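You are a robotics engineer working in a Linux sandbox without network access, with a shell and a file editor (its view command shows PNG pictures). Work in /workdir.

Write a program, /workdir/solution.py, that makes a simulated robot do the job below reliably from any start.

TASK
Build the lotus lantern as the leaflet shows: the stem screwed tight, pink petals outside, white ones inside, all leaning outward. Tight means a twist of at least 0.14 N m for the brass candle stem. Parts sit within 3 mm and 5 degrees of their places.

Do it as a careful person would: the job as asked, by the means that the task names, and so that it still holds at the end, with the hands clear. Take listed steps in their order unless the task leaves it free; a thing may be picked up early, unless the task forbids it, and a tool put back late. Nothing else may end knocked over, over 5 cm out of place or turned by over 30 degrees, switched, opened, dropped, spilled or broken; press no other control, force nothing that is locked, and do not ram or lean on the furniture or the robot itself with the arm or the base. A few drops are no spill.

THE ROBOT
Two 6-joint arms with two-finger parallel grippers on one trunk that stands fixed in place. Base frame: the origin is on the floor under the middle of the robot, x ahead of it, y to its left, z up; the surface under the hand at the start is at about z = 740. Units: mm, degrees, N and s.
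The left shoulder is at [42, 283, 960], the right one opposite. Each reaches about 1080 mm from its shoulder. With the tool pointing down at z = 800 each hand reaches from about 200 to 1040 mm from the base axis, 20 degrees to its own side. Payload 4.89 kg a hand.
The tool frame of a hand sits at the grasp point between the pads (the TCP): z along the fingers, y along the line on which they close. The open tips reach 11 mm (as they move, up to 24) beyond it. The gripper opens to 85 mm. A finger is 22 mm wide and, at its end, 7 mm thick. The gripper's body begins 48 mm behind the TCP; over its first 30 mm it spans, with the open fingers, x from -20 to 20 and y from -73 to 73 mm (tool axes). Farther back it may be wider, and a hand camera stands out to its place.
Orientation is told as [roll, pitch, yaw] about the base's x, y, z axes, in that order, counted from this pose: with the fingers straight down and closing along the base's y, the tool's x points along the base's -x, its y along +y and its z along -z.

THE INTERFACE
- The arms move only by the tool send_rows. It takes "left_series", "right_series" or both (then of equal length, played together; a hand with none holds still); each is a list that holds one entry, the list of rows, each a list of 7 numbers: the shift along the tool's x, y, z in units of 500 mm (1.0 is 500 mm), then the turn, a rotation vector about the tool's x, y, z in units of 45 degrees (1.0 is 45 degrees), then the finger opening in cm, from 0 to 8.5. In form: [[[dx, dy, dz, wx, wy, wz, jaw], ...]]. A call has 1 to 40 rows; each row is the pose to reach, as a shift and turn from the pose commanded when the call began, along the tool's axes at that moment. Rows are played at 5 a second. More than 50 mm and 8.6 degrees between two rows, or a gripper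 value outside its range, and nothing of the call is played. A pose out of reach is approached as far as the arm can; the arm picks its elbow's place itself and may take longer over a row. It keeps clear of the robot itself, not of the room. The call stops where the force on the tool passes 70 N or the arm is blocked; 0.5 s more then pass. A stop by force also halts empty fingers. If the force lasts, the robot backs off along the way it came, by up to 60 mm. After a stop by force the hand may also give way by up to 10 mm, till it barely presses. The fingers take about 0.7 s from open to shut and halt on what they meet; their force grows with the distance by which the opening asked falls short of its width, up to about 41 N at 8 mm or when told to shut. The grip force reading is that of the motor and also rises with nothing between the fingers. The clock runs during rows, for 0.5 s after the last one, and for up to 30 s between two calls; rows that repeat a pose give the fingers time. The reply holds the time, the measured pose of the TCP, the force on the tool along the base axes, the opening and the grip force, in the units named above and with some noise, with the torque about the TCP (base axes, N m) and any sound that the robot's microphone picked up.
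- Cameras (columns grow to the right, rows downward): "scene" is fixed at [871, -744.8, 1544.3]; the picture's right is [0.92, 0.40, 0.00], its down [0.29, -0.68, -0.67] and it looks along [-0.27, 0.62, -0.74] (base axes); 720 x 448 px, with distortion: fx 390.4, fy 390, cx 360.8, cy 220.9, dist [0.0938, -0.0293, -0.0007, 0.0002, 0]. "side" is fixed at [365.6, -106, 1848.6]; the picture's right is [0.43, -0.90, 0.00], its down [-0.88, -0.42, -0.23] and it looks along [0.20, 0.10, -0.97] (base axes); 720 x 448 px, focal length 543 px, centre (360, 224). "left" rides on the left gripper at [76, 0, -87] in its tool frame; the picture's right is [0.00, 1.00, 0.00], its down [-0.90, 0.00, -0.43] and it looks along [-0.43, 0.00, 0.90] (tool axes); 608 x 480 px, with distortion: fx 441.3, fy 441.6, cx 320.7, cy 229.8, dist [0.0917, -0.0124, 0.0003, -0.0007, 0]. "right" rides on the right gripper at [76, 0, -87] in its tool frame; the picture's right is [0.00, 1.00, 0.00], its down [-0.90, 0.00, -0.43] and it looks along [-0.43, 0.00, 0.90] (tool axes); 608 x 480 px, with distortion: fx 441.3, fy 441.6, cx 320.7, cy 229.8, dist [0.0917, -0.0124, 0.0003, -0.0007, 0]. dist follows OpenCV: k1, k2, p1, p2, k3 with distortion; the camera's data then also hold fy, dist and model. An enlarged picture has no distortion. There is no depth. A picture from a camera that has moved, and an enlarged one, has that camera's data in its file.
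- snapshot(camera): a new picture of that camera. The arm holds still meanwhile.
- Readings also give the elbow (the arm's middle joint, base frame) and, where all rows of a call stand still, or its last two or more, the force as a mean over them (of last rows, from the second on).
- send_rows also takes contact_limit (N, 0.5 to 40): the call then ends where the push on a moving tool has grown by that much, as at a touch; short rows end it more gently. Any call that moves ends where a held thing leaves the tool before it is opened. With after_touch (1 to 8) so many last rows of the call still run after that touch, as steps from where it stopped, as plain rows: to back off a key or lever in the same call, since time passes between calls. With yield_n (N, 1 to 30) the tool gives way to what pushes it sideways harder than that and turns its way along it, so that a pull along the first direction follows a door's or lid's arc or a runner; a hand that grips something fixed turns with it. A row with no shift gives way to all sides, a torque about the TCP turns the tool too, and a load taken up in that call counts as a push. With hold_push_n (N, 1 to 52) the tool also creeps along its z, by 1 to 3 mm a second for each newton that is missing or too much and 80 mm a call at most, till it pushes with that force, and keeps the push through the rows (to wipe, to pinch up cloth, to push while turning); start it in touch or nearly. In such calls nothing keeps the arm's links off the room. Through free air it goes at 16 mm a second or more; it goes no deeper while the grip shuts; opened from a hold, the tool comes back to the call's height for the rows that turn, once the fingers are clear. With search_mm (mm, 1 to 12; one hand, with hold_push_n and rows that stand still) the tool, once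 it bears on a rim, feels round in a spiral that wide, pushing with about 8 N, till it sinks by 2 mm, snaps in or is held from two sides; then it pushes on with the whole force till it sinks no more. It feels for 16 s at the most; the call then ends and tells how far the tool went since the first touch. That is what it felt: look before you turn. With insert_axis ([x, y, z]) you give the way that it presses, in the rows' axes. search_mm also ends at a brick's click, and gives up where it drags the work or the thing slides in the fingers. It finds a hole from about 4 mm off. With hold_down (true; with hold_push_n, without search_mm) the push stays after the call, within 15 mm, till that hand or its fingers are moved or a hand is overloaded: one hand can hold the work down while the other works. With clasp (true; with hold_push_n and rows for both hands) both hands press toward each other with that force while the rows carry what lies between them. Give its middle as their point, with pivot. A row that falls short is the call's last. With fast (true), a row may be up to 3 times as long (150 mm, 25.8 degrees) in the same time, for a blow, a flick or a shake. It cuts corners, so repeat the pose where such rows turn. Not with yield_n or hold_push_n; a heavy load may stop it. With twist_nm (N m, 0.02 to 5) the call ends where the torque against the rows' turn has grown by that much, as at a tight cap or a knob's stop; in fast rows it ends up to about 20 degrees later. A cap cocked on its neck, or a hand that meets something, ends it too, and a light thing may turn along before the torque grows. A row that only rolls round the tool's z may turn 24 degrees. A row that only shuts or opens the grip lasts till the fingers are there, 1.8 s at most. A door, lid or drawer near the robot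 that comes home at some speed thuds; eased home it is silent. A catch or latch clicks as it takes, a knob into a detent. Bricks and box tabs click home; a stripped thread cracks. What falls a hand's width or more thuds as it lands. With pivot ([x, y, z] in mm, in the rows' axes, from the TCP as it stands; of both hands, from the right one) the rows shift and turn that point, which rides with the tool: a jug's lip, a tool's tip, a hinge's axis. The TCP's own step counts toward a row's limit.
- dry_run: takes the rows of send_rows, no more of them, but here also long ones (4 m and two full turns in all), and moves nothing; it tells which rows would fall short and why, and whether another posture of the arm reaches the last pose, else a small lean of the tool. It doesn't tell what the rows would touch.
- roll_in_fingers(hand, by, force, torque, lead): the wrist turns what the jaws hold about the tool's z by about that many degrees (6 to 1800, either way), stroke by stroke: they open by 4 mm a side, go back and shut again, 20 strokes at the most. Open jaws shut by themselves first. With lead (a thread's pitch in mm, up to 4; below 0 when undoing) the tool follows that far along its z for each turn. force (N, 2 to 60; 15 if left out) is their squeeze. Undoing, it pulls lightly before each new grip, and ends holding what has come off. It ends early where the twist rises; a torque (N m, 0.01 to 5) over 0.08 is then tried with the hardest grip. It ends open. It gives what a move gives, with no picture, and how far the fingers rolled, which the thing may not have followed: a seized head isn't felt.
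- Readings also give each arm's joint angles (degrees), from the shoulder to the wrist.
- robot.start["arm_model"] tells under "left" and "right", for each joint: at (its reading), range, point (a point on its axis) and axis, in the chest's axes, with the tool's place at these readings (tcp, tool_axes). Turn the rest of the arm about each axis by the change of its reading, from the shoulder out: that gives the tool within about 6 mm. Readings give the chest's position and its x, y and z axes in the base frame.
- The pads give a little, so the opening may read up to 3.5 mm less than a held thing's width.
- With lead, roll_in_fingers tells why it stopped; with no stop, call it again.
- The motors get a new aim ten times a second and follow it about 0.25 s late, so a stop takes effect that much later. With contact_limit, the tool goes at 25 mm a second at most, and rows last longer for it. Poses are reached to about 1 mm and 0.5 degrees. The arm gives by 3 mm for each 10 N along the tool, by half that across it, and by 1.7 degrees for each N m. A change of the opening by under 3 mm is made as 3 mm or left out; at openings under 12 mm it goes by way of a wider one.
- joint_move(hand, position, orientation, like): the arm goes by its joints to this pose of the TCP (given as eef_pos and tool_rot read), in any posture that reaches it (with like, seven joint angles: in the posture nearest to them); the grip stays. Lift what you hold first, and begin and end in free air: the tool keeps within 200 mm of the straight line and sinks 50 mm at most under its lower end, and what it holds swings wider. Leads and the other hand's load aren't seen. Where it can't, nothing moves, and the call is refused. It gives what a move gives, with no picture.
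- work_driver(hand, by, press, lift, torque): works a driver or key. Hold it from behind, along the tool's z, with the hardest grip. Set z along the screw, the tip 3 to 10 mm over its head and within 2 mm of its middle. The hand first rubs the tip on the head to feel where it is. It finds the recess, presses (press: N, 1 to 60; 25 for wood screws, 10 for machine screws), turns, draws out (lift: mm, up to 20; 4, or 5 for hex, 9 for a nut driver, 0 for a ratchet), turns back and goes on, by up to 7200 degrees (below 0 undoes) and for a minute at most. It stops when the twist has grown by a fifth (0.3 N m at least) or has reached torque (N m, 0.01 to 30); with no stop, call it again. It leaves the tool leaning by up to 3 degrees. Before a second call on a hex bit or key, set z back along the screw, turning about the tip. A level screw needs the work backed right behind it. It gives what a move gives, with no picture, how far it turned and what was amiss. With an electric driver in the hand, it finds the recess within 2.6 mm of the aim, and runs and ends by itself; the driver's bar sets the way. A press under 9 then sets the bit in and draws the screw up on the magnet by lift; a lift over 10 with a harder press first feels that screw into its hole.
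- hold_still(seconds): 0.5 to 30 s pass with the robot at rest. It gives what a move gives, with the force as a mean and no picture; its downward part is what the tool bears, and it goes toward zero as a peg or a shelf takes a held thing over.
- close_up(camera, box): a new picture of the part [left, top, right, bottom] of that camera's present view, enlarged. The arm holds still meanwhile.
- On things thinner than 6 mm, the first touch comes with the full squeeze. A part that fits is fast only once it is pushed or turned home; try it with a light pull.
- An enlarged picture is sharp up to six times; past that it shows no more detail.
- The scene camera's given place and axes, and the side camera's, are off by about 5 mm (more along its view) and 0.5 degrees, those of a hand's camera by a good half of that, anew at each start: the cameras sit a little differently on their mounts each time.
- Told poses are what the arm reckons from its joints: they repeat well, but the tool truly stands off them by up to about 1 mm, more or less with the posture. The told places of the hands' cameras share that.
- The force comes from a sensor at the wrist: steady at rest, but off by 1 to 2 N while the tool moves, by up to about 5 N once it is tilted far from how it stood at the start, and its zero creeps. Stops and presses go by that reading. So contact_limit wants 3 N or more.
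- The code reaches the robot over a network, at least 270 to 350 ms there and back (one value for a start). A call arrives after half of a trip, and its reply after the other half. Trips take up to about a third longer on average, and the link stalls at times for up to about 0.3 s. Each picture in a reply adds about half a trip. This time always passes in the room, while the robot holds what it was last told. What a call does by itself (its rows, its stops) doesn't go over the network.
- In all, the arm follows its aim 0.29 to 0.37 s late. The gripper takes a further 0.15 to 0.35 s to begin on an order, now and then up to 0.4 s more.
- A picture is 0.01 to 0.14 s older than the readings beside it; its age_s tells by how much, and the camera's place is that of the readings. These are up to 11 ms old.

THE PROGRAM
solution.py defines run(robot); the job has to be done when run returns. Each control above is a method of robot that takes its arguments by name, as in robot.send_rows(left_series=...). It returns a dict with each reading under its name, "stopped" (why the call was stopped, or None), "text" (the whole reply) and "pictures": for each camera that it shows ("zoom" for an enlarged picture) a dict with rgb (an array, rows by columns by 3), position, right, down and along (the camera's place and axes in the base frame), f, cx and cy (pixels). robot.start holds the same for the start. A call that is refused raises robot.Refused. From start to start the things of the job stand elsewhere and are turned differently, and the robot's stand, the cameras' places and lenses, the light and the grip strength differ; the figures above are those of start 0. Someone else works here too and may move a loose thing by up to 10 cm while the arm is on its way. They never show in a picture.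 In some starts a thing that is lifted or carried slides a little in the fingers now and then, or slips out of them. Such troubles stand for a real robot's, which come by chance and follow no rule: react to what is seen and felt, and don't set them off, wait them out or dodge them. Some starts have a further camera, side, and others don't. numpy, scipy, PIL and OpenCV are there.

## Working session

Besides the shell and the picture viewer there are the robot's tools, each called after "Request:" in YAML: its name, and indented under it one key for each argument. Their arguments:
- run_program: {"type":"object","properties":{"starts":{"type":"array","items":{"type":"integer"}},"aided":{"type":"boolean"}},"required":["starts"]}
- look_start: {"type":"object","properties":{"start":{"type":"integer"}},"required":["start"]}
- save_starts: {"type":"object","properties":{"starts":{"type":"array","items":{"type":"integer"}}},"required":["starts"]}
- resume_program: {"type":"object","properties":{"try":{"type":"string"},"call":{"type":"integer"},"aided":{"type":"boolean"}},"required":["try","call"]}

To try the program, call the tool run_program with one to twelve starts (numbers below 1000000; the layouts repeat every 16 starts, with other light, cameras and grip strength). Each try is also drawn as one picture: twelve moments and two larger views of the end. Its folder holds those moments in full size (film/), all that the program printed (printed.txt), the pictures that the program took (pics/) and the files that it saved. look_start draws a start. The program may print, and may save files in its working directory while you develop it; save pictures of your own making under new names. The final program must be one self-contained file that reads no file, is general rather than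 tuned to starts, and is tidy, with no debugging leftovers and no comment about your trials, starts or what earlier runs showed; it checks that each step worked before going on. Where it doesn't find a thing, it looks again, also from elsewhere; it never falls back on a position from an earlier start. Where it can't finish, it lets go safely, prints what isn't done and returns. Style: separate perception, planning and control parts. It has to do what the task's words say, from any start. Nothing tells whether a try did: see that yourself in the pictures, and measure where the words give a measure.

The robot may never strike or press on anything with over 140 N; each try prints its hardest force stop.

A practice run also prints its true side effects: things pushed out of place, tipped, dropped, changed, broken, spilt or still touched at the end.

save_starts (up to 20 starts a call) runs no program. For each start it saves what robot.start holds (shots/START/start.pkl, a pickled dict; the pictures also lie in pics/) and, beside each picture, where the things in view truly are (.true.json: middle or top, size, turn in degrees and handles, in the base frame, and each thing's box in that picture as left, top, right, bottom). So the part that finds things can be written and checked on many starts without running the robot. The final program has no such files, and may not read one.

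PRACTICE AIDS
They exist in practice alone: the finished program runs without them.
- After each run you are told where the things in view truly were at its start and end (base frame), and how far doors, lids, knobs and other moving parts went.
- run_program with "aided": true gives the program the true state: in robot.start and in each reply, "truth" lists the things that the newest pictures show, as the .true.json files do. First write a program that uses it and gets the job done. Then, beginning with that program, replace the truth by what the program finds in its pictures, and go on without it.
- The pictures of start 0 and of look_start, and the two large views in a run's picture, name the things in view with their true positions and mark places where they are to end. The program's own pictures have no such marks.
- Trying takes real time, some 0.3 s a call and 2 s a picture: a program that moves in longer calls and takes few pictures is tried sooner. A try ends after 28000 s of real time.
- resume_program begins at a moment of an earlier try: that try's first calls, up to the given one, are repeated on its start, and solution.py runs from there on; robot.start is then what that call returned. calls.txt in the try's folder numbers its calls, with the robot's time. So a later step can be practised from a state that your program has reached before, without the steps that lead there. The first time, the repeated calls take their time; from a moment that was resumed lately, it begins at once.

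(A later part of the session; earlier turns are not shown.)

```bash
cd /workdir && cat src/50_body.py src/37_check.py dev/trace.py dev/build.sh
```

```text
# ======================================================================================
# Control: moving the arms and taking pictures
# ======================================================================================

ROWS_PER_CALL = 40
TOUCH = 4.0                             # N
WIDTH_TOLERANCE = 2.5
DELICATE = ("liner", "tealight")        # held with about half the force


class Setback(Exception):
    """A step went wrong in a way that a new look and a new try may mend."""


class Arm:
    """What is known of one arm: where it is told to be, where it is, and what it feels."""

    def __init__(self, hand, start):
        self.hand = hand
        self.kinematics = Kinematics(hand, start["arm_model"][hand],
                                     np.array(start["chest position"], float))
        self.mount = CAMERA_MOUNT
        self.read(start)
        self.aim = self.tool
        self.opening = min(self.width, WIDE_OPEN)
        self.load = None

    def read(self, reply):
        angles = Rotation.from_euler("xyz", reply[self.hand + "_tool_rot"], degrees=True)
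        self.tool = pose_of(reply[self.hand + "_eef_pos"], angles.as_matrix() @ TOOL_DOWN)
        self.width = float(reply[self.hand + "_width"])
        self.force = np.array(reply[self.hand + "_ft_force"], float)
        self.torque = np.array(reply[self.hand + "_ft_torque"], float)

    @property
    def gap(self):
        """How far apart the fingers stand."""
        return self.load.width if self.load else self.opening

    @property
    def held(self):
        """The pose of the part in the hand."""
        return self.tool @ self.load.pose

    @property
    def figure(self):
        return figure_of(self.kinematics, self.aim, self.gap, self.load)

    def can_follow(self, path):
        """Whether the poses are in reach, and the wrist needn't unwind between two of them."""
        postures = [self.kinematics.solve(pose) for pose in [self.aim] + path]
        rolls = [posture.roll for posture in postures if posture]
        return all(postures[1:]) and np.abs(np.diff(rolls)).max(initial=0) < 90

    def row(self, pose):
        step = inverse(self.aim) @ pose
        return [*map(float, step[:3, 3] / 500), *map(float, turn_vector(step[:3, :3]) / 45),
                float(np.clip(self.opening, 0, WIDE_OPEN)) / 10]


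class Body:
    """The robot's controls in terms of poses."""

    def __init__(self, robot):
        self.robot = robot
        self.arms = {hand: Arm(hand, robot.start) for hand in HANDS}
        self.reply = robot.start

    def take_in(self, reply):
        self.reply = reply
        for arm in self.arms.values():
            arm.read(reply)

    def play(self, paths, settle=0, **options):
        """Lead the hands along their paths together.

        With options that ask for a stop, it tells whether one came; other stops are setbacks."""
        if not all(self.arms[hand].can_follow(path) for hand, path in paths.items()):
            raise Setback("a pose is out of reach")
        length = max(map(len, paths.values())) + settle
        rest = {self.arms[hand]: path + path[-1:] * (length - len(path))
                for hand, path in paths.items()}
        while any(rest.values()):
            count = min(self.rows_that_fit(arm, path) for arm, path in rest.items())
            series = {arm.hand + "_series": [[arm.row(pose) for pose in path[:count]]]
                      for arm, path in rest.items()}
            self.take_in(self.robot.send_rows(**series, **options))
            stopped = self.reply["stopped"]
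            short = any(np.any(np.array(gap_between(arm.tool, path[count - 1])) > [10, 5])
                        for arm, path in rest.items())
            for arm, path in rest.items():
                arm.aim = arm.tool if stopped or short else path[count - 1]
                del path[:count]
            self.check_loads()
            if stopped and options:
                return True
            if stopped or short:
                raise Setback(stopped or "an arm fell short of its aim")
        return False

    def check_loads(self):
        for arm in self.arms.values():
            if arm.load and abs(arm.width - arm.load.width) > WIDTH_TOLERANCE:
                kind, arm.load = arm.load.kind, None
                raise Setback(f"the {NAMES[kind]} left the {arm.hand} hand")

    @staticmethod
    def rows_that_fit(arm, path):
        """How many of these poses one call can take; a row can't turn by more than half a turn."""
        fits = [gap_between(arm.aim, pose)[1] < 172 for pose in path[:ROWS_PER_CALL]]
        return (fits + [False]).index(False)

    def move(self, hand, goal, step=ROW_SHIFT, settle=0):
        self.play({hand: line(self.arms[hand].aim, goal, step)}, settle)

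    def line_up(self, hand, goal, tolerance):
        """Move to the goal, and mend what the readings show to be missing."""
        arm = self.arms[hand]
        self.move(hand, goal, step=15, settle=1)
        for _ in range(3):
            arm.aim = arm.tool
            if np.linalg.norm(np.cross((goal - arm.tool)[:3, 3], UP)) < tolerance:
                break
            self.move(hand, goal, settle=1)

    def feel_way(self, hand, goal, gentle=8.0, force=TOUCH):
        """Move slowly to the goal, the last mm more so.  Tells whether a touch ended it."""
        start = self.arms[hand].aim
        distance = gap_between(start, goal)[0]
        if distance < gentle + 2:
            path = line(start, goal, 1.5)
        else:
            knee = blend(start, goal, 1 - gentle / distance)
            path = line(start, knee, 4.0) + line(knee, goal, 1.5)
        return self.play({hand: path}, contact_limit=force)

    def set_fingers(self, hand, opening):
        arm = self.arms[hand]
        arm.opening = opening
        self.move(hand, arm.aim)

    def grasp(self, hand, load):
        """Shut on a part, and check by the width that it is between the fingers."""
        arm = self.arms[hand]
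        self.set_fingers(hand, load.width - 4 if load.kind in DELICATE else 0)
        if abs(arm.width - load.width) > WIDTH_TOLERANCE:
            raise Setback(f"the fingers shut to {arm.width:.0f} mm on the {NAMES[load.kind]}")
        arm.load = replace(load, width=arm.width)

    def release(self, hand, play=RELEASE_PLAY):
        arm = self.arms[hand]
        arm.load = None
        self.set_fingers(hand, min(arm.width + play, WIDE_OPEN))

    def roll(self, hand, **options):
        """Turn a screwed part stroke by stroke.  Tells whether it stopped by itself."""
        arm = self.arms[hand]
        arm.load = None
        self.take_in(self.robot.roll_in_fingers(hand=hand, force=20, **options))
        arm.aim, arm.opening = arm.tool, arm.width
        return bool(self.reply["stopped"])

    def wait(self, seconds=0.5):
        self.take_in(self.robot.hold_still(seconds=seconds))

    def look(self, hand, points=None):
        """A picture from a hand's camera; given points, an enlarged one that holds them all."""
        arm = self.arms[hand]
        if points is None:
            picture = self.robot.snapshot(camera=hand)["pictures"][hand]
        else:
            picture = self.robot.close_up(camera=hand,
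                                          box=self.frame_for(hand, points))["pictures"]["zoom"]
        axes = Rotation.from_matrix(np.c_[picture["right"], picture["down"], picture["along"]])
        tool = pose_of(arm.tool[:3, 3], axes.as_matrix() @ CAMERA_MOUNT[:3, :3].T)
        return View(picture, hand, tool, min(arm.width + 1, WIDE_OPEN), arm.mount)

    def frame_for(self, hand, points):
        arm = self.arms[hand]
        whole = View(self.robot.start["pictures"][hand], hand, arm.tool, arm.width, arm.mount)
        pixels = np.clip(whole.project(points), 0, whole.size)
        low, high = pixels.min(axis=0), pixels.max(axis=0)
        size = whole.size * np.clip(np.max((high - low) / whole.size), 0.2, 1.0)
        corner = np.clip((low + high - size) / 2, 0, whole.size - size)
        return [int(v) for v in np.r_[corner, corner + size]]
# ======================================================================================
# Perception: the whole scene, and second looks at single things
# ======================================================================================

SURE = 0.55                             # the support of a fit that needs no second thought


def surroundings(part):
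    """Points that a picture of the part should hold."""
    return part.middle + 1.2 * (part.cloud - part.middle)


def find_parts(views, scene):
    """Fill a scene with the loose parts that the lantern still lacks."""
    for kind in ROUND:
        if scene.free_places(kind):
            scene.loose += filter(None, [find_round(kind, views, scene)])
    for kind in PETAL:
        lacking = len(scene.free_places(kind))
        if lacking:
            found = find_petals(kind, views, scene)
            if len(found) < lacking:
                found += find_petals(kind, views, replace(scene, loose=scene.loose + found), True)
            scene.loose += found[:lacking]
    scene.outline_ground()


def refit_base(views, scene, *others, about=None):
    """The base again, by its free slots, if it is within a few mm of where it was."""
    behind_parts = scene.screen(*others)
    taken = np.array([scene.seat(place)[:3, 3] for place in scene.filled if place[0] in PETAL]
                     + [np.zeros(3)])

    def hidden(points, eye):
        return behind_parts(points, eye) | (cdist(points[:, :2], taken[:, :2]).min(axis=1) < 11)

    return fit_shape(BASE, views, scene.base, scene.base if about is None else about,
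                     [3, 3, 0.2, 0.01, 0.01, 1.0], (2.5, 1.5, 1, 0.6), hidden)


def track_base(views, scene):
    """The base wherever it now is, turned so that the petals that were set keep their slots."""
    fit = refit_base(views, scene)
    if fit.support > 0.45 and fit.evidence > 12:
        return fit.pose
    base = find_base(views)
    if base is None:
        return None

    def agreement(turned):
        moved = replace(scene, base=turned)
        return (sum(fit_seated(views, moved, place).support for place in scene.filled)
                - gap_between(turned, scene.base)[1] / 1000)
    return max((base @ pose_of(rotation=turn_z(60 * k)) for k in range(6)), key=agreement)


def fit_near(views, part, spread, hidden=None, reaches=(4, 3, 2, 1, 0.6)):
    """A part again, close to where it is thought to be.  `spread`: shifts, then turns."""
    frame = pose_of(part.middle, part.pose[:3, :3])
    if part.kind in ROUND:
        spread, reaches = [*spread[:5], 0.01], (*reaches[:3], 1.5)
    fit = fit_shape(SHAPE[part.kind], views, part.pose, frame, spread, reaches, hidden)
    return Part(part.kind, fit.pose, fit.support)


def fit_widely(views, part, hidden=None):
    """Like fit_near(), but for a petal that may have tipped or slid a good deal."""
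    best = fit_near(views, part, (3, 3, 3, 5, 3, 3), hidden)
    if best.support < 0.65:
        frame = pose_of(part.middle, part.pose[:3, :3])
        steps = np.diag([7, 7, 7, 14, 14, 14])
        for step in (*steps, *-steps, 2 * steps[3], -2 * steps[3]):
            guess = Part(part.kind, frame @ nudge(step) @ inverse(frame) @ part.pose)
            fit = fit_near(views, guess, (6, 6, 6, 12, 12, 12), hidden, (7, 5, 3, 2, 1, 0.6))
            if fit.support > best.support + 0.03:
                best = fit
    return best


def refit_loose(view, scene, part):
    """A loose part in a close view; None if it isn't about where it was."""
    if part.kind in ROUND:
        found = fit_round(part.kind, [view], part.pose, (4, 4, 0.2, 0.01, 0.01))
        return found if found.support > SURE else None
    hidden = scene.screen(*(other for other in scene.loose if other is not part))
    found = fit_petal(part.kind, [view], part.pose, (4, 4, 0.8, 2, 3, 4), (4, 3, 2, 1, 0.6),
                      hidden=hidden)
    if found.support < 0.62:
        found = max(found, fit_widely([view], part, hidden), key=lambda fit: fit.support)
    return found if found.support > 0.45 else None


def fit_seated(views, scene, place):
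    """A part in its place in the lantern."""
    others = replace(scene, filled=[other for other in scene.filled if other != place])
    return fit_near(views, Part(place[0], scene.seat(place)), (2, 2, 2, 4, 2, 2),
                    others.screen() if place[0] in PETAL else None)


def is_seated(part, scene, place):
    """Whether a part stands in its place; a petal has to lean outward, too."""
    offset = inverse(scene.seat(place, lean=0)) @ part.pose
    if part.kind in ROUND:
        return np.linalg.norm(offset[:3, 3]) < 3
    return (np.all(np.abs(offset[:3, 3]) < [2.5, 2.5, 3.0]) and -7 < pitch_of(offset) < 1.5
            and abs(offset[0, 2]) < np.sin(np.radians(4)))
import pickle, time
np.set_printoptions(precision=1, suppress=True, linewidth=200)
_B = []
def _t():
    return '%4.0f' % _B[0].body.reply['time_s']
def _rpy(p): return Rotation.from_matrix(p[:3, :3]).as_euler('xyz', degrees=True)
def _d(a, b):
    d = inverse(a) @ b
    return '%s %s' % (d[:3, 3], _rpy(d))
_KEEP = ('rgb', 'hand', 'tool', 'opening', 'pose', 'focal', 'centre', 'distortion', 'size')
_n = [0]
def _scene(sc):
    return None if sc is None else dict(base=sc.base, leaflet=sc.leaflet, racks=[(RACKS.index(s), p) for s, p in sc.racks], loose=[(p.kind, p.pose, p.support) for p in sc.loose], filled=list(sc.filled), ground=sc.ground)
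def _wrap(cls, name, before=None, after=None):
    old = getattr(cls, name)
    def new(self, *a, **k):
        c = before(self, *a, **k) if before else None
        r = old(self, *a, **k)
        if after: after(self, r, c, *a, **k)
        return r
    setattr(cls, name, new)
def _wrapf(name, after):
    old = globals()[name]
    def new(*a, **k):
        r = old(*a, **k); after(r, *a, **k); return r
    globals()[name] = new
def _look(self, v, c, hand, points=None):
    _n[0] += 1; v.n = _n[0]
    d = {k: v.__dict__[k] for k in _KEEP}
    arms = {h: (a.tool, a.width, a.mount, a.load and (a.load.kind, a.load.pose, a.load.width)) for h, a in self.arms.items()}
    pickle.dump((d, dict(scene=_scene(_B[0].scene), arms=arms, t=self.reply['time_s'])), open('v%03d.pkl' % _n[0], 'wb'))
_wrap(Body, 'look', after=_look)
_wrap(Builder, '__init__', after=lambda self, r, c, robot: _B.append(self))
def _job(self, job):
    p = job.pick; g = p.grip
    print(_t(), 'JOB', p.part.kind, p.part.middle.round(), '%.2f' % p.part.support, p.hand, g.style, g.angle, 'in' if g.camera_inside else 'out', 'c%.0f' % p.cost, '->', job.place,
          job.second_grip and (job.second_grip.angle, job.second_grip.camera_inside, job.meeting[:3, 3].round()), 'cpu %.0f' % time.process_time())
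_wrap(Builder, 'do', before=_job)
_wrap(Scout, 'survey', after=lambda self, r, c: print(_t(), 'SURVEY v%d' % _n[0], 'base', self.scene.base[:2, 3], '%.1f' % azimuth(self.scene.base[:3, 0]), 'leaflet', self.scene.leaflet is not None, 'racks', len(self.scene.racks), ' '.join('%s%.2f' % (p.kind[0], p.support) for p in self.scene.loose)))
_wrapf('refit_loose', lambda r, v, sc, p: print(_t(), '  loose v%d' % v.n, r and ('%.2f' % r.support, _d(pose_of(p.middle, p.pose[:3, :3]), pose_of(r.middle, r.pose[:3, :3])))))
_wrap(Builder, 'see_load', before=lambda self, hand, **k: Part(self.arms[hand].load.kind, self.arms[hand].held),
      after=lambda self, r, p, hand, **k: print(_t(), '  held v%d %.2f' % (_n[0], r.support), _d(pose_of(p.middle, p.pose[:3, :3]), pose_of(r.middle, r.pose[:3, :3]))))
_wrapf('refit_base', lambda r, vs, *a, **k: print(_t(), '  base v%d %.2f %.0f' % (_n[0], r.support, r.evidence), r.values[[0, 1, 5]]))
_wrapf('fit_near', lambda r, vs, p, *a, **k: print(_t(), '  round v%d %.2f' % (_n[0], r.support), _d(p.pose, r.pose)) if p.kind in ROUND else None)
_wrapf('fit_seated', lambda r, vs, sc, place: print(_t(), '  seated v%d' % _n[0], place, '%.2f' % r.support, _d(sc.seat(place, 0), r.pose)))
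_wrap(Body, 'grasp', after=lambda self, r, c, hand, load: print(_t(), '  grasp', hand, self.arms[hand].width, self.reply[hand + '_grip_force']))
_wrap(Body, 'roll', after=lambda self, r, c, hand, **k: print(_t(), '  roll', self.reply.get('fingers rolled'), self.reply['stopped'], self.arms[hand].tool[:3, 3], self.reply[hand + '_joint angles'][6]))
_wrap(Builder, 'reach_for', after=lambda self, r, c, pick: print(_t(), '  reach', (inverse(pick.tool) @ self.arms[pick.hand].tool)[:3, 3], 'tips %.1f' % tip_height(self.scene, self.arms[pick.hand].tool, pick.grip.width)))
_M = [None]
def _into(self, hand, mouth, *a, **k): _M[0] = mouth
_wrap(Builder, 'feel_into', before=_into, after=lambda *a, **k: _M.__setitem__(0, None))
def _fw0(self, hand, *a, **k):
    arm = self.arms[hand]
    return (inverse(_M[0]) @ arm.held)[:3, 3] if _M[0] is not None and arm.load else arm.tool
def _fw(self, r, c, hand, goal, **k):
    arm = self.arms[hand]
    if c.shape == (3,): print(_t(), '  press', c, '->', (inverse(_M[0]) @ arm.held)[:3, 3], r, arm.force)
    elif r: print(_t(), '  touch', (inverse(goal) @ arm.tool)[:3, 3], arm.force)
_wrap(Body, 'feel_way', before=_fw0, after=_fw)
def _in(self, r, c, reply):
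    s = reply.get('stopped'); extra = [l for l in reply['text'].split('\n') if 'sound' in l.lower() or 'heard' in l.lower()]
    if (s and 'as much as was asked' not in s) or extra: print(_t(), '  !!', s, extra)
_wrap(Body, 'take_in', after=_in)
_wrap(Builder, 'lay_down', after=lambda self, r, c, hand: print(_t(), '  laid', self.scene.loose[-1].middle))
#!/bin/bash
# usage: dev/build.sh [extra files] -> solution.py
cd /workdir
python3 - "$@" <<'P'
import glob,sys
parts=[open(f).read().strip('\n') for f in sorted(glob.glob('src/*.py'))+sys.argv[1:]]
open('solution.py','w').write('\n\n\n'.join(parts)+'\n')
P
python3 -m py_compile solution.py && wc -l solution.py
```

```bash
cd /workdir && cat src/60_build.py
```

```text
# ======================================================================================
# Control: getting about, and looking over the table
# ======================================================================================

PARKING = ([480.0, 450.0, 1050.0], [330.0, 600.0, 1120.0])      # near and far, for the left hand
SURVEYS = (                             # y of the left and the right camera, z, then (x, dip)
    (230, -330, 1280, ((680, 68), (540, 78), (400, 83))),
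    (330, -400, 1200, ((660, 70), (520, 80), (380, 85))),
    (140, -200, 1230, ((640, 62), (480, 72), (360, 88))))
CALIBRATION_LOOKS = ((0, 64.5, 280), (70, 80, 240), (-70, 55, 240))     # bearing, dip, distance


class Scout:
    """Keeps the scene up to date and leads the arms through it."""

    def __init__(self, robot):
        self.body = Body(robot)
        self.arms = self.body.arms
        self.scene = None
        self.surveys = itertools.cycle(SURVEYS)

    def room_for(self, hand):
        return Room(self.scene, figure=self.arms[OTHER[hand]].figure)

    def way_to(self, hand, goal):
        arm = self.arms[hand]
        return route(self.room_for(hand), arm.kinematics, arm.aim, goal, arm.gap, arm.load)

    def travel(self, hand, goal, opening=None):
        """Lead a hand to a pose on a clear way; an idle other hand makes room if it has to."""
        if opening is not None:
            self.arms[hand].opening = opening
        path = self.way_to(hand, goal)
        if path is None and self.arms[OTHER[hand]].load is None:
            self.park(OTHER[hand], far=True)
            path = self.way_to(hand, goal)
        if path is None:
            raise Setback(f"the {hand} hand has no clear way")
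        self.body.play({hand: path}, settle=1)

    @staticmethod
    def parking(hand, far=False):
        return pose_of(np.array(PARKING[far]) * [1, SIDE[hand], 1], TOOL_DOWN)

    def park(self, hand, far=False):
        arm, goal = self.arms[hand], self.parking(hand, far)
        if any(gap_between(arm.aim, self.parking(hand, f))[0] < 10 for f in {far, True}):
            return
        path = self.way_to(hand, goal) if self.scene else None
        if path is None:
            above = raised(arm.aim, goal[2, 3] - 60)
            path = line(arm.aim, above) + (glide(arm.kinematics, above, goal) or line(above, goal))
        self.body.play({hand: path})

    def withdraw(self, hand):
        """Take a hand away from whatever it was at: a part straight up, bare fingers backward."""
        arm = self.arms[hand]
        if arm.load is None and arm.opening < arm.width - 2:
            self.body.release(hand)
        if self.scene is None or self.room_for(hand).clearance(
                arm.kinematics, arm.aim, arm.gap, arm.load) >= TRAVEL_CLEARANCE:
            return
        goal = shifted(arm.aim, 60 * UP) if arm.load else backed(arm.aim, 60)
        if arm.can_follow([goal]):
            self.body.move(hand, goal, step=12)

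    def look_over_table(self):
        """Pictures of the whole table, from other places than the last time."""
        *ys, z, stations = next(self.surveys)
        views = []
        for arm in self.arms.values():
            arm.opening = WIDE_OPEN
        for x, dip in stations:
            self.body.play({hand: line(self.arms[hand].aim, camera_tool([x, y, z], 0, dip, 0))
                            for hand, y in zip(HANDS, ys)}, settle=2)
            views += [self.body.look(hand) for hand in HANDS]
        self.body.play({hand: line(self.arms[hand].aim, self.parking(hand)) for hand in HANDS})
        return views

    def calibrate_cameras(self, base):
        """Learn from close views of the bare base how the cameras sit; returns the base's pose."""
        views = []
        for hand in HANDS:
            for look in CALIBRATION_LOOKS:
                self.body.move(hand, camera_tool(base[:3, 3], *look), settle=2)
                views.append(self.body.look(hand, transform(base, circle(BASE_RADIUS + 3))))
            self.body.move(hand, self.parking(hand))
        result = calibrate(views, base)
        if result is None:
            raise Setback("the base's slots don't show from close by")
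        for hand in HANDS:
            self.arms[hand].mount = result[0][hand]
        return result[1]

    def survey(self):
        """Find everything anew; only which places in the lantern are filled is kept."""
        views = self.look_over_table()
        base = track_base(views, self.scene) if self.scene else find_base(views)
        if base is None:
            raise Setback("the base is not to be seen")
        if self.scene is None:
            base = self.calibrate_cameras(base)
            for view in views:
                view.pose = view.tool @ self.arms[view.hand].mount
        scene = Scene(base, find_leaflet(views, base), find_racks(views))
        if self.scene:
            scene.filled = self.scene.filled
            scene.leaflet = self.scene.leaflet if scene.leaflet is None else scene.leaflet
        find_parts(views, scene)
        self.scene = scene


# ======================================================================================
# Control: building the lantern
# ======================================================================================

THREAD_PITCH = 1.25
TIGHTENING, TIGHT = 0.25, 0.16          # N m: what is asked of the wrist, and what has to be felt
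MOST_STEPS, MOST_SETBACKS = 70, 16


class Builder(Scout):
    def __init__(self, robot):
        super().__init__(robot)
        self.refused = robot.Refused
        self.planner = Planner({hand: arm.kinematics for hand, arm in self.arms.items()})

    # ---- taking, handing over and laying down

    def take(self, pick):
        """Look at the part from close by and take it.  False if that calls for another plan."""
        hand, scene = pick.hand, self.scene
        self.park(OTHER[hand])
        self.travel(hand, backed(pick.tool, LOOK_BACK), WIDE_OPEN)
        part = self.look_at(hand, pick.part)
        pick = self.planner.pick(scene, Room(scene), part, hand, pick.grip)
        if pick is None:
            return False
        self.arms[hand].opening = pick.grip.opening
        self.body.line_up(hand, backed(pick.tool, 36), tolerance=1.0)
        self.reach_for(pick)
        self.body.grasp(hand, pick.load(self.arms[hand].tool))
        scene.loose.remove(part)
        self.lift(hand)
        return True

    def look_at(self, hand, part):
        """Replace a loose part of the scene by what a close view shows of it."""
        view = self.body.look(hand, surroundings(part))
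        found = refit_loose(view, self.scene, part)
        if found is None:
            raise Setback(f"the {NAMES[part.kind]} isn't where it was")
        self.scene.loose[self.scene.loose.index(part)] = found
        return found

    def reach_for(self, pick):
        """Bring the open fingers round the part; where they need all the depth, feel the floor."""
        hand, grip = pick.hand, pick.grip
        arm = self.arms[hand]
        swing = finger_reach(grip.width) - finger_reach(grip.opening)
        shallow = tip_height(self.scene, pick.tool, grip.width) < TIP_HEIGHT + 1
        touched = self.body.feel_way(hand, backed(pick.tool, -(swing + 3) * shallow))
        if touched and (inverse(pick.tool) @ arm.tool)[2, 3] < -2.5:
            raise Setback(f"the fingers met something on their way to the {NAMES[grip.kind]}")
        if touched:
            self.body.move(hand, backed(arm.aim, swing + 0.5))
        elif shallow:
            self.body.move(hand, pick.tool)

    def lift(self, hand):
        """Lift the load clear; a petal that stands in a slot comes out along its tab."""
        arm = self.arms[hand]
        upright = arm.load.kind in PETAL and arm.held[2, 2] > 0.97
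        out = shifted(arm.aim, 20 * (arm.held[:3, 2] if upright else UP))
        self.body.play({hand: line(arm.aim, out, 7) + line(out, shifted(out, 35 * UP), 18)})

    def hand_over(self, job):
        giver, taker = job.pick.hand, OTHER[job.pick.hand]
        giving, grip = self.arms[giver], job.second_grip
        self.travel(giver, giving.load.tool_for(job.meeting))
        self.travel(taker, backed(giving.held @ grip.pose, LOOK_BACK), WIDE_OPEN)
        part = self.see_load(giver, by=taker)
        self.arms[taker].opening = grip.opening
        self.body.line_up(taker, backed(part.pose @ grip.pose, 30), tolerance=1.0)
        if self.body.feel_way(taker, part.pose @ grip.pose, gentle=0):
            raise Setback("the hands touched at the handover")
        self.body.grasp(taker, grip.load)
        self.body.release(giver, play=16)
        self.body.move(giver, backed(giving.aim, LOOK_BACK), step=18)
        self.park(giver)

    def see_load(self, hand, by=None, view=None):
        """Measure in a picture how a hand holds its petal."""
        arm = self.arms[hand]
        part = Part(arm.load.kind, arm.held)
        part = fit_widely([view or self.body.look(by or hand, surroundings(part))], part)
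        if part.support < 0.45:
            raise Setback(f"the {NAMES[part.kind]} doesn't sit in the {hand} hand as it should")
        arm.load = replace(arm.load, pose=inverse(arm.tool) @ part.pose)
        return part

    def lay_down(self, hand):
        arm = self.arms[hand]
        pose = self.planner.resting_place(self.scene, hand, arm.load, arm.held[:3, 3])
        if pose is None:
            raise Setback(f"there is no room to lay the {NAMES[arm.load.kind]} down")
        tool = arm.load.tool_for(pose)
        self.travel(hand, shifted(tool, 60 * UP))
        self.body.move(hand, shifted(tool, 30 * UP), step=15)
        self.body.feel_way(hand, shifted(tool, -12 * UP), gentle=22)
        if arm.tool[2, 3] > tool[2, 3] + 15:
            self.scene.loose.append(Part(arm.load.kind, arm.held))
            raise Setback("the place to lay it down isn't free")
        self.scene.loose.append(Part(arm.load.kind, pose))
        self.body.move(hand, shifted(arm.aim, 1.5 * UP))
        self.body.release(hand, FINGER_PLAY)
        self.body.move(hand, backed(arm.aim, LOOK_BACK), step=18)

    # ---- setting parts in

    def see_base(self, view, part, about):
        fit = refit_base([view], self.scene, part, about=about)
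        if fit.support < 0.45:
            raise Setback("the base isn't where it was")
        self.scene.base = fit.pose

    def feel_into(self, hand, mouth, depth, search, tries):
        """Lower the load from the pose `mouth` until it goes in by `depth`, trying round about."""
        arm = self.arms[hand]
        for _ in range(tries):
            pose = mouth @ pose_of(search.next_offset())
            self.body.line_up(hand, arm.load.tool_for(shifted(pose, 3.5 * UP)), tolerance=0.3)
            self.body.feel_way(hand, shifted(arm.aim, -(depth + 9) * UP), gentle=depth + 9)
            reached = (inverse(mouth) @ arm.held)[:3, 3]
            if reached[2] < -depth:
                return True
            search.rule_out(reached)
            self.body.move(hand, shifted(arm.aim, (3.5 - reached[2]) * UP), step=6)
        return False

    def set_petal(self, hand, place):
        arm, scene = self.arms[hand], self.scene
        self.travel(hand, arm.load.tool_for(shifted(scene.seat(place, lean=0), HOVER * UP)))
        self.see_load(hand)
        if self.planner.setting_cost(scene, self.room_for(hand), hand, arm.load, place) >= NO_WAY:
            raise Setback("the petal can't go in as it is held")
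        self.body.move(hand, arm.load.tool_for(shifted(scene.seat(place, lean=0), 70 * UP)), 15)
        for _ in range(2):
            mouth = slot_pose(scene.base, *place)
            if self.body.feel_way(hand, arm.load.tool_for(shifted(mouth, 16 * UP)), gentle=0):
                raise Setback("the petal touched something over its slot")
            view = self.body.look(hand, np.r_[surroundings(Part(place[0], arm.held)),
                                              transform(mouth, circle(25))])
            self.see_base(view, self.see_load(hand, view=view), about=mouth)
            if self.feel_into(hand, slot_pose(scene.base, *place), SLOT_DEPTH - 3.5,
                              HoleSearch(0.6, (0.6, 1.2)), tries=5):
                break
        else:
            raise Setback("the petal doesn't go into its slot")
        self.body.move(hand, shifted(arm.aim, -2 * UP))
        self.body.release(hand)
        scene.filled.append(place)
        self.body.move(hand, backed(arm.aim, LOOK_BACK), step=14, settle=1)
        self.check_place([self.body.look(hand, surroundings(Part(place[0], scene.seat(place))))],
                         place)

    def check_place(self, views, place):
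        """Strike a place off the filled ones unless the views show its part standing in it."""
        part = fit_seated(views, self.scene, place)
        if part.support < 0.4 or not is_seated(part, self.scene, place):
            self.scene.filled.remove(place)
            self.scene.loose.append(part)
            raise Setback(f"the {NAMES[part.kind]} doesn't stand in its place")

    def set_round(self, hand):
        arm, scene = self.arms[hand], self.scene
        kind = arm.load.kind
        seat = self.planner.round_seat(scene, hand, arm.load)
        self.travel(hand, arm.load.tool_for(shifted(seat, 45 * UP)))
        view = self.body.look(hand)
        part = fit_near([view], Part(kind, arm.held), (2, 0.3, 2, 1, 3))
        self.see_base(view, part, about=scene.base)
        if part.support > SURE and gap_between(part.pose, arm.held)[0] > 1.5:
            arm.load = replace(arm.load, pose=inverse(arm.tool) @ part.pose)
        rim, depth = ROUND[kind].entry
        mouth = pose_of(scene.seat((kind, 0))[:3, 3] + rim * UP, seat[:3, :3])
        if not self.feel_into(hand, mouth, depth, HoleSearch(1.0, (0.9, 0.9)), tries=10):
            raise Setback(f"the {kind} doesn't go in")
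        if kind == "stem":
            self.screw_stem(hand)
        else:
            self.body.release(hand, FINGER_PLAY)
        scene.filled.append((kind, 0))
        self.body.move(hand, backed(arm.aim, LOOK_BACK), step=18, settle=1)
        self.check_place([self.body.look(hand, surroundings(Part(kind, scene.seat((kind, 0)))))],
                         (kind, 0))

    def screw_stem(self, hand):
        """Turn the stem down until it is tight; if it won't get tight, take it off again."""
        arm = self.arms[hand]
        load, start = arm.load, arm.aim
        for _ in range(4):
            stopped = self.body.roll(hand, by=1800, torque=TIGHTENING, lead=THREAD_PITCH)
            down = pose_of([*start[:2, 3], arm.tool[2, 3]], start[:3, :3])
            self.body.play({hand: glide(arm.kinematics, arm.aim, down) or [down]})
            if stopped:
                twist = self.feel_twist(hand, load)
                print(f"The stem holds a twist of {twist:.2f} N m.")
                if twist >= TIGHT:
                    return
        self.body.roll(hand, by=-1800, lead=-THREAD_PITCH)
        self.body.grasp(hand, load)
        raise Setback("the stem doesn't get tight")

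    def feel_twist(self, hand, load):
        """The twist that the stem sets against being turned on."""
        arm = self.arms[hand]
        self.body.grasp(hand, load)
        at_rest = arm.torque[2]
        rows = [arm.aim @ pose_of(rotation=turn_z(angle)) for angle in np.arange(1, 31) / 4]
        self.body.play({hand: rows}, twist_nm=TIGHT + 0.04)
        twist = arm.torque[2] - at_rest
        self.body.release(hand, FINGER_PLAY)
        return twist

    # ---- the whole job

    def do(self, job):
        hand = job.pick.hand
        try:
            if not self.take(job.pick):
                return
            if job.second_grip:
                self.hand_over(job)
                hand = OTHER[hand]
        except Setback:
            self.planner.failed_picks.append(job.pick)
            raise
        try:
            if job.place is None:
                self.lay_down(hand)
            elif job.place[0] in PETAL:
                self.set_petal(hand, job.place)
            else:
                self.set_round(hand)
        except Setback:
            self.planner.failed_settings.append((hand, job.place))
            raise

    def free_hands(self):
        """Leave off safely: draw back, lay down what is held, and park."""
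        for hand in sorted(HANDS, key=lambda hand: self.arms[hand].load is not None):
            self.withdraw(hand)
            if self.arms[hand].load:
                self.lay_down(hand)
            self.park(hand)

    def inspect(self):
        """Look at the finished lantern from three sides."""
        hand = min(HANDS, key=lambda hand: gap_between(self.arms[hand].aim, self.scene.base)[0])
        self.park(OTHER[hand])
        middle, views = self.scene.base[:3, 3] + 35 * UP, []
        for bearing in (0, 65, -65):
            self.travel(hand, camera_tool(middle, bearing, 52, 340), WIDE_OPEN)
            views.append(self.body.look(hand, middle + box_corners([-115, -115, -35],
                                                                   [115, 115, 45])))
        self.park(hand)
        for place in [place for place in self.scene.filled if place[0] not in ("stem", "liner")]:
            self.check_place(views, place)

    def lacking(self):
        """The kinds of parts that the lantern still lacks, in the leaflet's order."""
        return [kind for kind in SHAPE if self.scene is None or self.scene.free_places(kind)]

    def build(self):
        """Tells whether the lantern was built and passed its inspection."""
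        setbacks, outdated = 0, True
        for _ in range(MOST_STEPS):
            try:
                if outdated:
                    self.free_hands() if setbacks else None
                    self.survey()
                    outdated = False
                if not self.lacking():
                    self.inspect()
                    return True
                kind = self.lacking()[0]
                job = self.planner.next_job(self.scene, kind)
                if job is None:
                    raise Setback(f"no {NAMES[kind]} is to be had")
                self.do(job)
            except (Setback, self.refused) as trouble:
                print(f"Setback: {trouble}.")
                setbacks, outdated = setbacks + 1, True
                if setbacks > MOST_SETBACKS:
                    break
        return False


def run(robot):
    builder = Builder(robot)
    if builder.build():
        print("The lantern is built.")
        return
    try:
        builder.free_hands()
    except (Setback, robot.Refused) as trouble:
        print(f"The hands could not be cleared: {trouble}.")
    lacking = [NAMES[kind] for kind in builder.lacking()]
    print("Not done:", ", ".join(lacking) or "the last inspection")
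```

```bash
cd /workdir && cat src/30_vision.py && sed -n 1,200p src/35_find.py
```

```text
# ======================================================================================
# Perception: pictures and the fitting of shapes to them
# ======================================================================================

class View:
    """A picture from a hand's camera, with the pose and the opening of that hand."""

    def __init__(self, picture, hand, tool, opening, mount):
        self.rgb = picture["rgb"]
        self.hand, self.tool, self.opening = hand, tool, opening
        self.pose = tool @ mount
        self.focal = np.array([picture["f"], picture.get("fy", picture["f"])], float)
        self.centre = np.array([picture["cx"], picture["cy"]], float)
        self.distortion = np.array(picture.get("dist", np.zeros(5)), float)
        self.size = np.array(self.rgb.shape[1::-1])

    @property
    def eye(self):
        return self.pose[:3, 3]

    def project(self, points):
        local = (np.atleast_2d(points) - self.eye) @ self.pose[:3, :3]
        x, y = np.clip(local[:, :2] / np.maximum(local[:, 2:], 1e-3), -2, 2).T
        k1, k2, p1, p2, k3 = self.distortion
        r2 = x * x + y * y
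        bulge = np.minimum(r2, 1.2)
        gain = 1 + k1 * bulge + k2 * bulge ** 2 + k3 * bulge ** 3
        return self.centre + self.focal * np.c_[x * gain + 2 * p1 * x * y + p2 * (r2 + 2 * x * x),
                                                y * gain + p1 * (r2 + 2 * y * y) + 2 * p2 * x * y]

    def rays(self, pixels):
        flat = (np.atleast_2d(pixels) - self.centre) / self.focal
        flat = cv2.undistortPoints(flat[:, None], np.eye(3), self.distortion)[:, 0]
        return unit(np.c_[flat, np.ones(len(flat))] @ self.pose[:3, :3].T)

    def on_level(self, pixels, z):
        """The points at height z that these pixels show."""
        rays = self.rays(pixels)
        return self.eye + rays * ((z - self.eye[2]) / np.minimum(rays[:, 2:], -0.05))

    def scale(self, point):
        """Pixels per mm at a point."""
        return self.focal[0] / max((point - self.eye) @ self.pose[:3, 2], 1.0)

    def contains(self, pixels, margin=0):
        return np.all((pixels >= margin) & (pixels <= self.size - 1 - margin), axis=-1)

    def behind_fingers(self, points):
        to_tool = inverse(self.tool)
        return blocked_by(finger_boxes(self.opening) + [[-1.0], [1.0]],
                          transform(to_tool, self.eye), transform(to_tool, points))

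    def sees(self, points, margin=3):
        return self.contains(self.project(points), margin) & ~self.behind_fingers(points)

    def sample(self, image, pixels):
        """The image's values at an array (rows, columns, 2) of pixels."""
        pixels = pixels.astype(np.float32)
        return cv2.remap(image, pixels[..., 0], pixels[..., 1], cv2.INTER_LINEAR,
                         borderMode=cv2.BORDER_REPLICATE)

    @cached_property
    def layers(self):
        """The one-channel pictures in which the parts' edges show best."""
        red, green, blue = cv2.split(self.rgb.astype(np.float32))
        glare = 2 * np.maximum(np.minimum(red, green) - 205, 0)
        return {"green": green, "blue": blue,
                "greyness": 600 * blue / (red + green + blue + 12) - glare}

    @cached_property
    def clear(self):
        """1 where the picture shows the room, 0 where the hand's own fingers may be."""
        mask = np.ones(self.rgb.shape[:2], np.uint8)
        for low, high in finger_boxes(self.opening) + [[-1.5], [1.5]]:
            corners = self.project(transform(self.tool, box_corners(low, high)))
            cv2.fillConvexPoly(mask, cv2.convexHull(corners.astype(np.int32)), 0)
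        return mask

    @cached_property
    def colours(self):
        """The picture divided by the colour of the grey table, which undoes the colour cast."""
        pixels = grid(np.arange(4, self.size[0], 8), np.arange(4, self.size[1], 8))
        spots = self.on_level(pixels, TABLE_Z)
        seen = self.rgb[pixels[:, 1], pixels[:, 0]].astype(float) + 1
        greyish = ((self.clear[pixels[:, 1], pixels[:, 0]] > 0)
                   & (seen.min(axis=1) > 0.72 * seen.max(axis=1)) & (seen.max(axis=1) > 30))
        central = greyish & np.all(np.abs(spots[:, :2] - [660, -80]) < [240, 450], axis=1)
        chosen = seen[central if central.sum() > 150 else greyish]
        if len(chosen) == 0:
            chosen = seen
        level = chosen.mean(axis=1, keepdims=True)
        grey = np.median(chosen / level, axis=0) * np.median(level)
        return cv2.GaussianBlur((self.rgb / grey).astype(np.float32), (0, 0), 0.6)


def blocked_by(boxes, eye, points):
    """Which of the lines from the eye to the points pass through one of the boxes."""
    rays = points - eye
    rays = np.where(np.abs(rays) < 1e-9, 1e-9, rays)[:, None, None]
    crossings = (boxes - eye) / rays
    enter = crossings.min(axis=2).max(axis=2)
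    leave = crossings.max(axis=2).min(axis=2)
    return np.any((enter < leave) & (enter < 1) & (leave > 0), axis=1)


@dataclass
class Matches:
    """Edge points of a shape and where one view shows them."""
    view: View
    points: np.ndarray
    pixels: np.ndarray
    normals: np.ndarray
    weight: np.ndarray
    expected: float

    def errors(self, pose, bleed=0.0):
        """In pixels.  `bleed` is how far blur makes the bright side of the main edges grow."""
        return np.sum((self.view.project(transform(pose, self.points)) - self.pixels)
                      * self.normals, axis=1) - bleed * (self.weight == 1)


def match_edges(view, shape, pose, reach, hidden=None):
    """Look for each visible edge point within `reach` mm to either side of where it should be."""
    edges = shape.edges(transform(inverse(pose), view.eye))
    points = transform(pose, edges.points)
    usable = edges.visible & view.sees(points)
    if hidden is not None:
        usable &= ~hidden(points, view.eye)
    if not usable.any():
        return Matches(view, np.zeros((0, 3)), np.zeros((0, 2)), np.zeros((0, 2)), np.zeros(0), 0)
    points, weight = points[usable], edges.weight[usable]
    pixels = view.project(points)
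    normals = unit(view.project(points + 0.1 * edges.brighter[usable] @ pose[:3, :3].T) - pixels)
    scale = view.scale(points.mean(axis=0))
    limit = max(reach * scale, 1.5)
    steps = np.arange(-np.ceil(limit) - 3, np.ceil(limit) + 3.1, 0.5)
    lines = pixels[:, None] + steps[:, None] * normals[:, None]
    beside = normals[:, None, ::-1] * [1, -1] * np.clip(0.4 * scale, 0.5, 2.0)
    image = view.layers[shape.layer]
    profile = sum(view.sample(image, lines + k * beside) for k in (-1, 0, 1)) / 3
    slope = 2 * ndimage.gaussian_filter1d(profile, 1.5, axis=1, order=1)
    score = slope * np.exp(-0.7 * (steps / limit) ** 2) * (np.abs(steps) <= limit)
    best = np.clip(score.argmax(axis=1), 1, len(steps) - 2)
    before, peak, after = (slope[np.arange(len(best)), best + k] for k in (-1, 0, 1))
    offset = steps[best] + 0.25 * np.clip((before - after)
                                          / np.minimum(before - 2 * peak + after, -1e-6), -2, 2)
    strong = np.percentile(peak[weight == weight.max()], 70)
    found = peak > np.maximum(2.0, np.where(weight == 1, 0.3, 0.08) * strong)
    return Matches(view, edges.points[usable][found], (pixels + offset[:, None] * normals)[found],
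                   normals[found], weight[found], float(weight.sum()))


def solve_robustly(errors, weights, tolerances, spread, start, rounds=3):
    """Parameters near zero (by `spread`) that make the errors small; outliers count little."""
    values, spread = np.array(start, float), np.asarray(spread, float)
    for _ in range(rounds):
        now = errors(values)
        slopes = np.array([errors(values + 0.01 * step) - now
                           for step in np.eye(len(values))]).T / 0.01
        trust = weights / (tolerances ** 2 + now ** 2)
        information = slopes.T @ (slopes * trust[:, None]) + np.diag(spread ** -2)
        values -= np.linalg.solve(information, slopes.T @ (trust * now) + values / spread ** 2)
    return values, information


def nudge(values):
    """The small motion given by a shift and a rotation vector."""
    return pose_of(values[:3], turn(values[3:6]))


@dataclass
class Fit:
    pose: np.ndarray
    support: float          # share of the expected edges that were found in their place
    evidence: float         # weighted number of those edges
    values: np.ndarray


def fit_shape(shape, views, guess, frame, spread, reaches, hidden=None):
    """Move a shape from `guess` until its edges lie on those in the views.

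    `spread` tells how far it may shift along and turn about the axes of `frame`."""
    local = inverse(frame) @ guess

    def pose_at(values):
        return frame @ nudge(values) @ local

    values, matches, scales = np.zeros(7), [], None
    for reach in reaches:
        matches = [match_edges(view, shape, pose_at(values), reach, hidden) for view in views]
        weights = np.concatenate([m.weight for m in matches])
        if len(weights) < 8:
            return Fit(guess, 0.0, 0.0, values)
        scales = np.concatenate([np.full(len(m.weight), m.view.scale(guess[:3, 3]))
                                 for m in matches])
        values, _ = solve_robustly(
            lambda v: np.concatenate([m.errors(pose_at(v), v[6]) for m in matches]),
            0.25 * weights, np.maximum(0.35, 0.25 * reach * scales), [*spread, 0.3], values,
            rounds=2)
    errors = np.concatenate([m.errors(pose_at(values), values[6]) for m in matches])
    evidence = float(weights @ np.exp(-0.5 * (errors / (0.4 + shape.slack * scales)) ** 2))
    return Fit(pose_at(values), evidence / sum(m.expected for m in matches), evidence, values)

# ======================================================================================
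# Perception: finding the things on the table
# ======================================================================================

MAP_CORNER, MAP_STEP, MAP_CELLS = np.array([150.0, -760.0]), 2.0, (500, 720)


def map_point(cells):
    return MAP_CORNER + MAP_STEP * np.asarray(cells, float)


def top_view(view, z):
    """What a view shows at height z, as a map with x down its rows; and where it shows it."""
    rows, columns = (np.arange(n // 10 + 2) * 10 - 5.5 for n in MAP_CELLS)
    spots = map_point(grid(rows, columns))
    pixels = view.project(np.c_[spots, np.full(len(spots), z)]).astype(np.float32)
    pixels = cv2.resize(pixels.reshape(len(rows), len(columns), 2), None, fx=10, fy=10)
    pixels = np.ascontiguousarray(pixels[10:-10, 10:-10])
    seen = cv2.remap(view.clear, pixels[..., 0], pixels[..., 1], cv2.INTER_NEAREST)
    return view.sample(view.colours, pixels), seen > 0


def greenness(colours):
    red, green, blue = cv2.split(colours)
    return np.clip(8 * (green - np.maximum(red, blue)) / (red + green + blue + 0.2), 0, 0.5) * 2


def warmth(colours):
    """Near 0 for the table, 0.5 for wood, more for brass and amber."""
    red, green, blue = cv2.split(colours)
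    return np.clip((red - blue) / (red + 0.1), 0, 1) * (green > 0.9 * blue)


def brassiness(colours):
    """Brass is warm, or white with glare."""
    return np.maximum(warmth(colours), np.clip(2 * (colours[..., 1] - 1.3), 0, 0.8))


def paleness(colours):
    return np.log(colours.min(axis=2) + 0.2)


def pinkness(colours):
    red, green, blue = cv2.split(colours)
    return (np.minimum(red, 1.5 * blue - 0.5 * green) + blue - 2 * green) / (red + blue + 0.1)


def mosaic(views, z, measure):
    """A measure of colour over the table, averaged over the views that show each place."""
    maps = [top_view(view, z) for view in views]
    count = sum(seen.astype(np.float32) for _, seen in maps)
    return sum(measure(colours) * seen for colours, seen in maps) / np.maximum(count, 1), count > 0


def masked_mean(values, seen, kernel):
    kernel = kernel.astype(np.float32) / kernel.sum()
    seen = seen.astype(np.float32)
    share = cv2.filter2D(seen, -1, kernel, borderType=cv2.BORDER_CONSTANT)
    total = cv2.filter2D(values * seen, -1, kernel, borderType=cv2.BORDER_CONSTANT)
    return total / np.maximum(share, 0.05), share


def disc_spots(values, seen, radius, count):
    """The places where a disc of this radius stands out most from its surroundings."""
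    reach = int((radius + 12) / MAP_STEP)
    distance = MAP_STEP * np.hypot(*np.mgrid[-reach:reach + 1, -reach:reach + 1])
    inside, share = masked_mean(values, seen, distance < radius - 1)
    around, _ = masked_mean(values, seen, (distance > radius + 4) & (distance < radius + 12))
    score = (inside - around) * np.clip(2.5 * share - 1, 0, 1)
    spots = []
    for _ in range(count):
        cell = np.unravel_index(score.argmax(), score.shape)
        spots.append(map_point(cell))
        cv2.circle(score, (int(cell[1]), int(cell[0])), int(radius / MAP_STEP), -9.0, -1)
    return spots


def views_of(views, points, most=4):
    """The nearest views that show most of these points."""
    showing = [view for view in views if view.sees(points).mean() > 0.6]
    return sorted(showing, key=lambda view: -view.scale(points[0]))[:most]


def fit_base(views, guess, reaches=(3, 2, 1, 0.6), hidden=None):
    return fit_shape(BASE, views, guess, guess, [6, 6, 0.3, 0.01, 0.01, 5], reaches, hidden)


def darkest_slots(view, guess, shift, twist):
    """The pose, within this shift and twist of the guess, that puts the slots on dark spots."""
    shifts = grid(span(-shift, shift, 1.5), span(-shift, shift, 1.5), [0])
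    poses = [guess @ pose_of(rotation=turn_z(angle)) for angle in span(-twist, twist, 2)]
    points = np.array([transform(pose, BASE.slots) for pose in poses])[:, None] + shifts[:, None]
    pixels = view.project(points.reshape(-1, 3)).reshape(len(poses), -1, 2)
    green, sigma = view.layers["green"], max(0.6, view.scale(guess[:3, 3]))
    darkness = ((cv2.GaussianBlur(green, (0, 0), sigma) + 5)
                / (cv2.GaussianBlur(green, (0, 0), 6 * sigma) + 5))
    score = np.where(view.contains(pixels), np.minimum(view.sample(darkness, pixels), 1), 1)
    score = score.reshape(points.shape[:3]).sum(axis=2)
    angle, spot = np.unravel_index(score.argmin(), score.shape)
    return shifted(poses[angle], shifts[spot])


def find_base(views):
    """The green disc; its slots tell how it is turned, but for steps of 60 degrees."""
    fits = []
    for spot in disc_spots(*mosaic(views, BASE_TOP, greenness), BASE_RADIUS, 3):
        guess = pose_of([*spot, BASE_TOP])
        fits += [fit_base([view], darkest_slots(view, guess, 15, 30), (2, 1.5, 1))
                 for view in views_of(views, transform(guess, BASE.slots), 2)]
    best = max(fits, key=lambda fit: fit.evidence, default=None)
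    return best.pose if best and best.support > 0.3 else None


def calibrate(views, base):
    """Each hand camera's true mount and the base's pose, or None if too few slots show."""
    hands = sorted({view.hand for view in views})
    spread = np.r_[10, 10, 10, np.tile([2, 2, 5, 0.3, 0.3, 0.3], len(hands)),
                   np.tile([0.2] * 3, len(views))]

    def mount_at(values, hand):
        at = 3 + 6 * hands.index(hand)
        return CAMERA_MOUNT @ nudge(values[at:at + 6])

    def base_at(values):
        return shifted(base @ pose_of(rotation=turn_z(values[2])), [values[0], values[1], 0])

    def place_views(values):
        for view, wobble in zip(views, values[3 + 6 * len(hands):].reshape(-1, 3)):
            view.pose = shifted(view.tool @ mount_at(values, view.hand), wobble)

    def errors(values):
        place_views(values)
        return np.concatenate([m.errors(base_at(values)) for m in matches])

    matches = []
    for view in views:
        guess = darkest_slots(view, base, 18, 4)
        fit = fit_shape(BASE, [view], guess, guess, [5, 5, 5, 0.3, 0.3, 3], (3, 2, 1, 0.6))
        if fit.support > 0.5:
            matches.append(match_edges(view, BASE, fit.pose, 0.6))
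    if any(sum(m.view.hand == hand for m in matches) < 2 for hand in hands):
        return None
    weights = np.concatenate([m.weight for m in matches])
    values = np.zeros(len(spread))
    for tolerance in (10.0, 2.0, 0.4):
        values, _ = solve_robustly(errors, 0.25 * weights, tolerance, spread, values, rounds=2)
    place_views(values)
    return {hand: mount_at(values, hand) for hand in hands}, base_at(values)


def best_placing(values, template, angles):
    """Where and how turned a template of weights, given by (ahead, aside), best meets a map."""
    step = 2 * MAP_STEP
    offsets = step * np.stack(np.mgrid[-42:43, -62:63], -1)
    values = np.ascontiguousarray(values[::2, ::2], np.float32)
    placings = []
    for angle in angles:
        weights = template(*np.moveaxis(offsets @ turn_z(angle)[:2, :2], -1, 0))
        score = cv2.filter2D(values, -1, np.float32(weights), borderType=cv2.BORDER_CONSTANT)
        cell = np.unravel_index(score.argmax(), score.shape)
        placings.append((score[cell] * step ** 2, map_point(2 * np.array(cell)), angle))
    return max(placings, key=lambda placing: placing[0])


def find_leaflet(views, base):
    """The long pale edge with which the leaflet stands on the table, behind the base."""
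    def edge(ahead, aside):
        along = np.abs(aside) < LEAFLET.HALF_WIDTH
        paper = along & (ahead > 0) & (ahead < 16)
        table = ((along & (ahead < 0) & (ahead > -16))
                 | (~along & (np.abs(aside) < 245) & (np.abs(ahead) < 16)))
        return paper / paper.sum() - table / table.sum()

    def paper(colours):
        return np.clip(colours.min(axis=2) - 1, 0, 0.6)

    values, _ = mosaic(views, TABLE_Z, paper)
    values[:int((base[0, 3] - MAP_CORNER[0]) / MAP_STEP)] = 0
    _, spot, angle = best_placing(values, edge, span(-24, 24, 2))
    guess = pose_of([*spot, TABLE_Z], turn_z(angle))
    fit = fit_shape(LEAFLET, views, guess, guess, [8, 25, 0.1, 0.01, 0.01, 3], (14, 10, 6, 3))
    return fit.pose if fit.support > 0.25 else None


def woodenness(colours):
    """1 for a board, 0 for a petal that may lie on one, -1 for anything else."""
    red, green, blue = cv2.split(colours)
    wood = (red > 0.8) & (blue < 0.72 * red) & (blue > 0.33 * red) & (green < 0.93 * red)
    petal = (pinkness(colours) > 0.06) | (colours.min(axis=2) > 1.4)
    return np.where(petal, 0.0, np.where(wood, 1.0, -1.0))


def find_racks(views):
    """The wooden boards, as (shape, pose)."""
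    values, _ = mosaic(views, RACK_TOP, woodenness)
    racks = []
    for _ in RACKS:
        placings = [(*best_placing(values, shape.covers, np.arange(-90, 90, 5)), shape)
                    for shape in RACKS]
```

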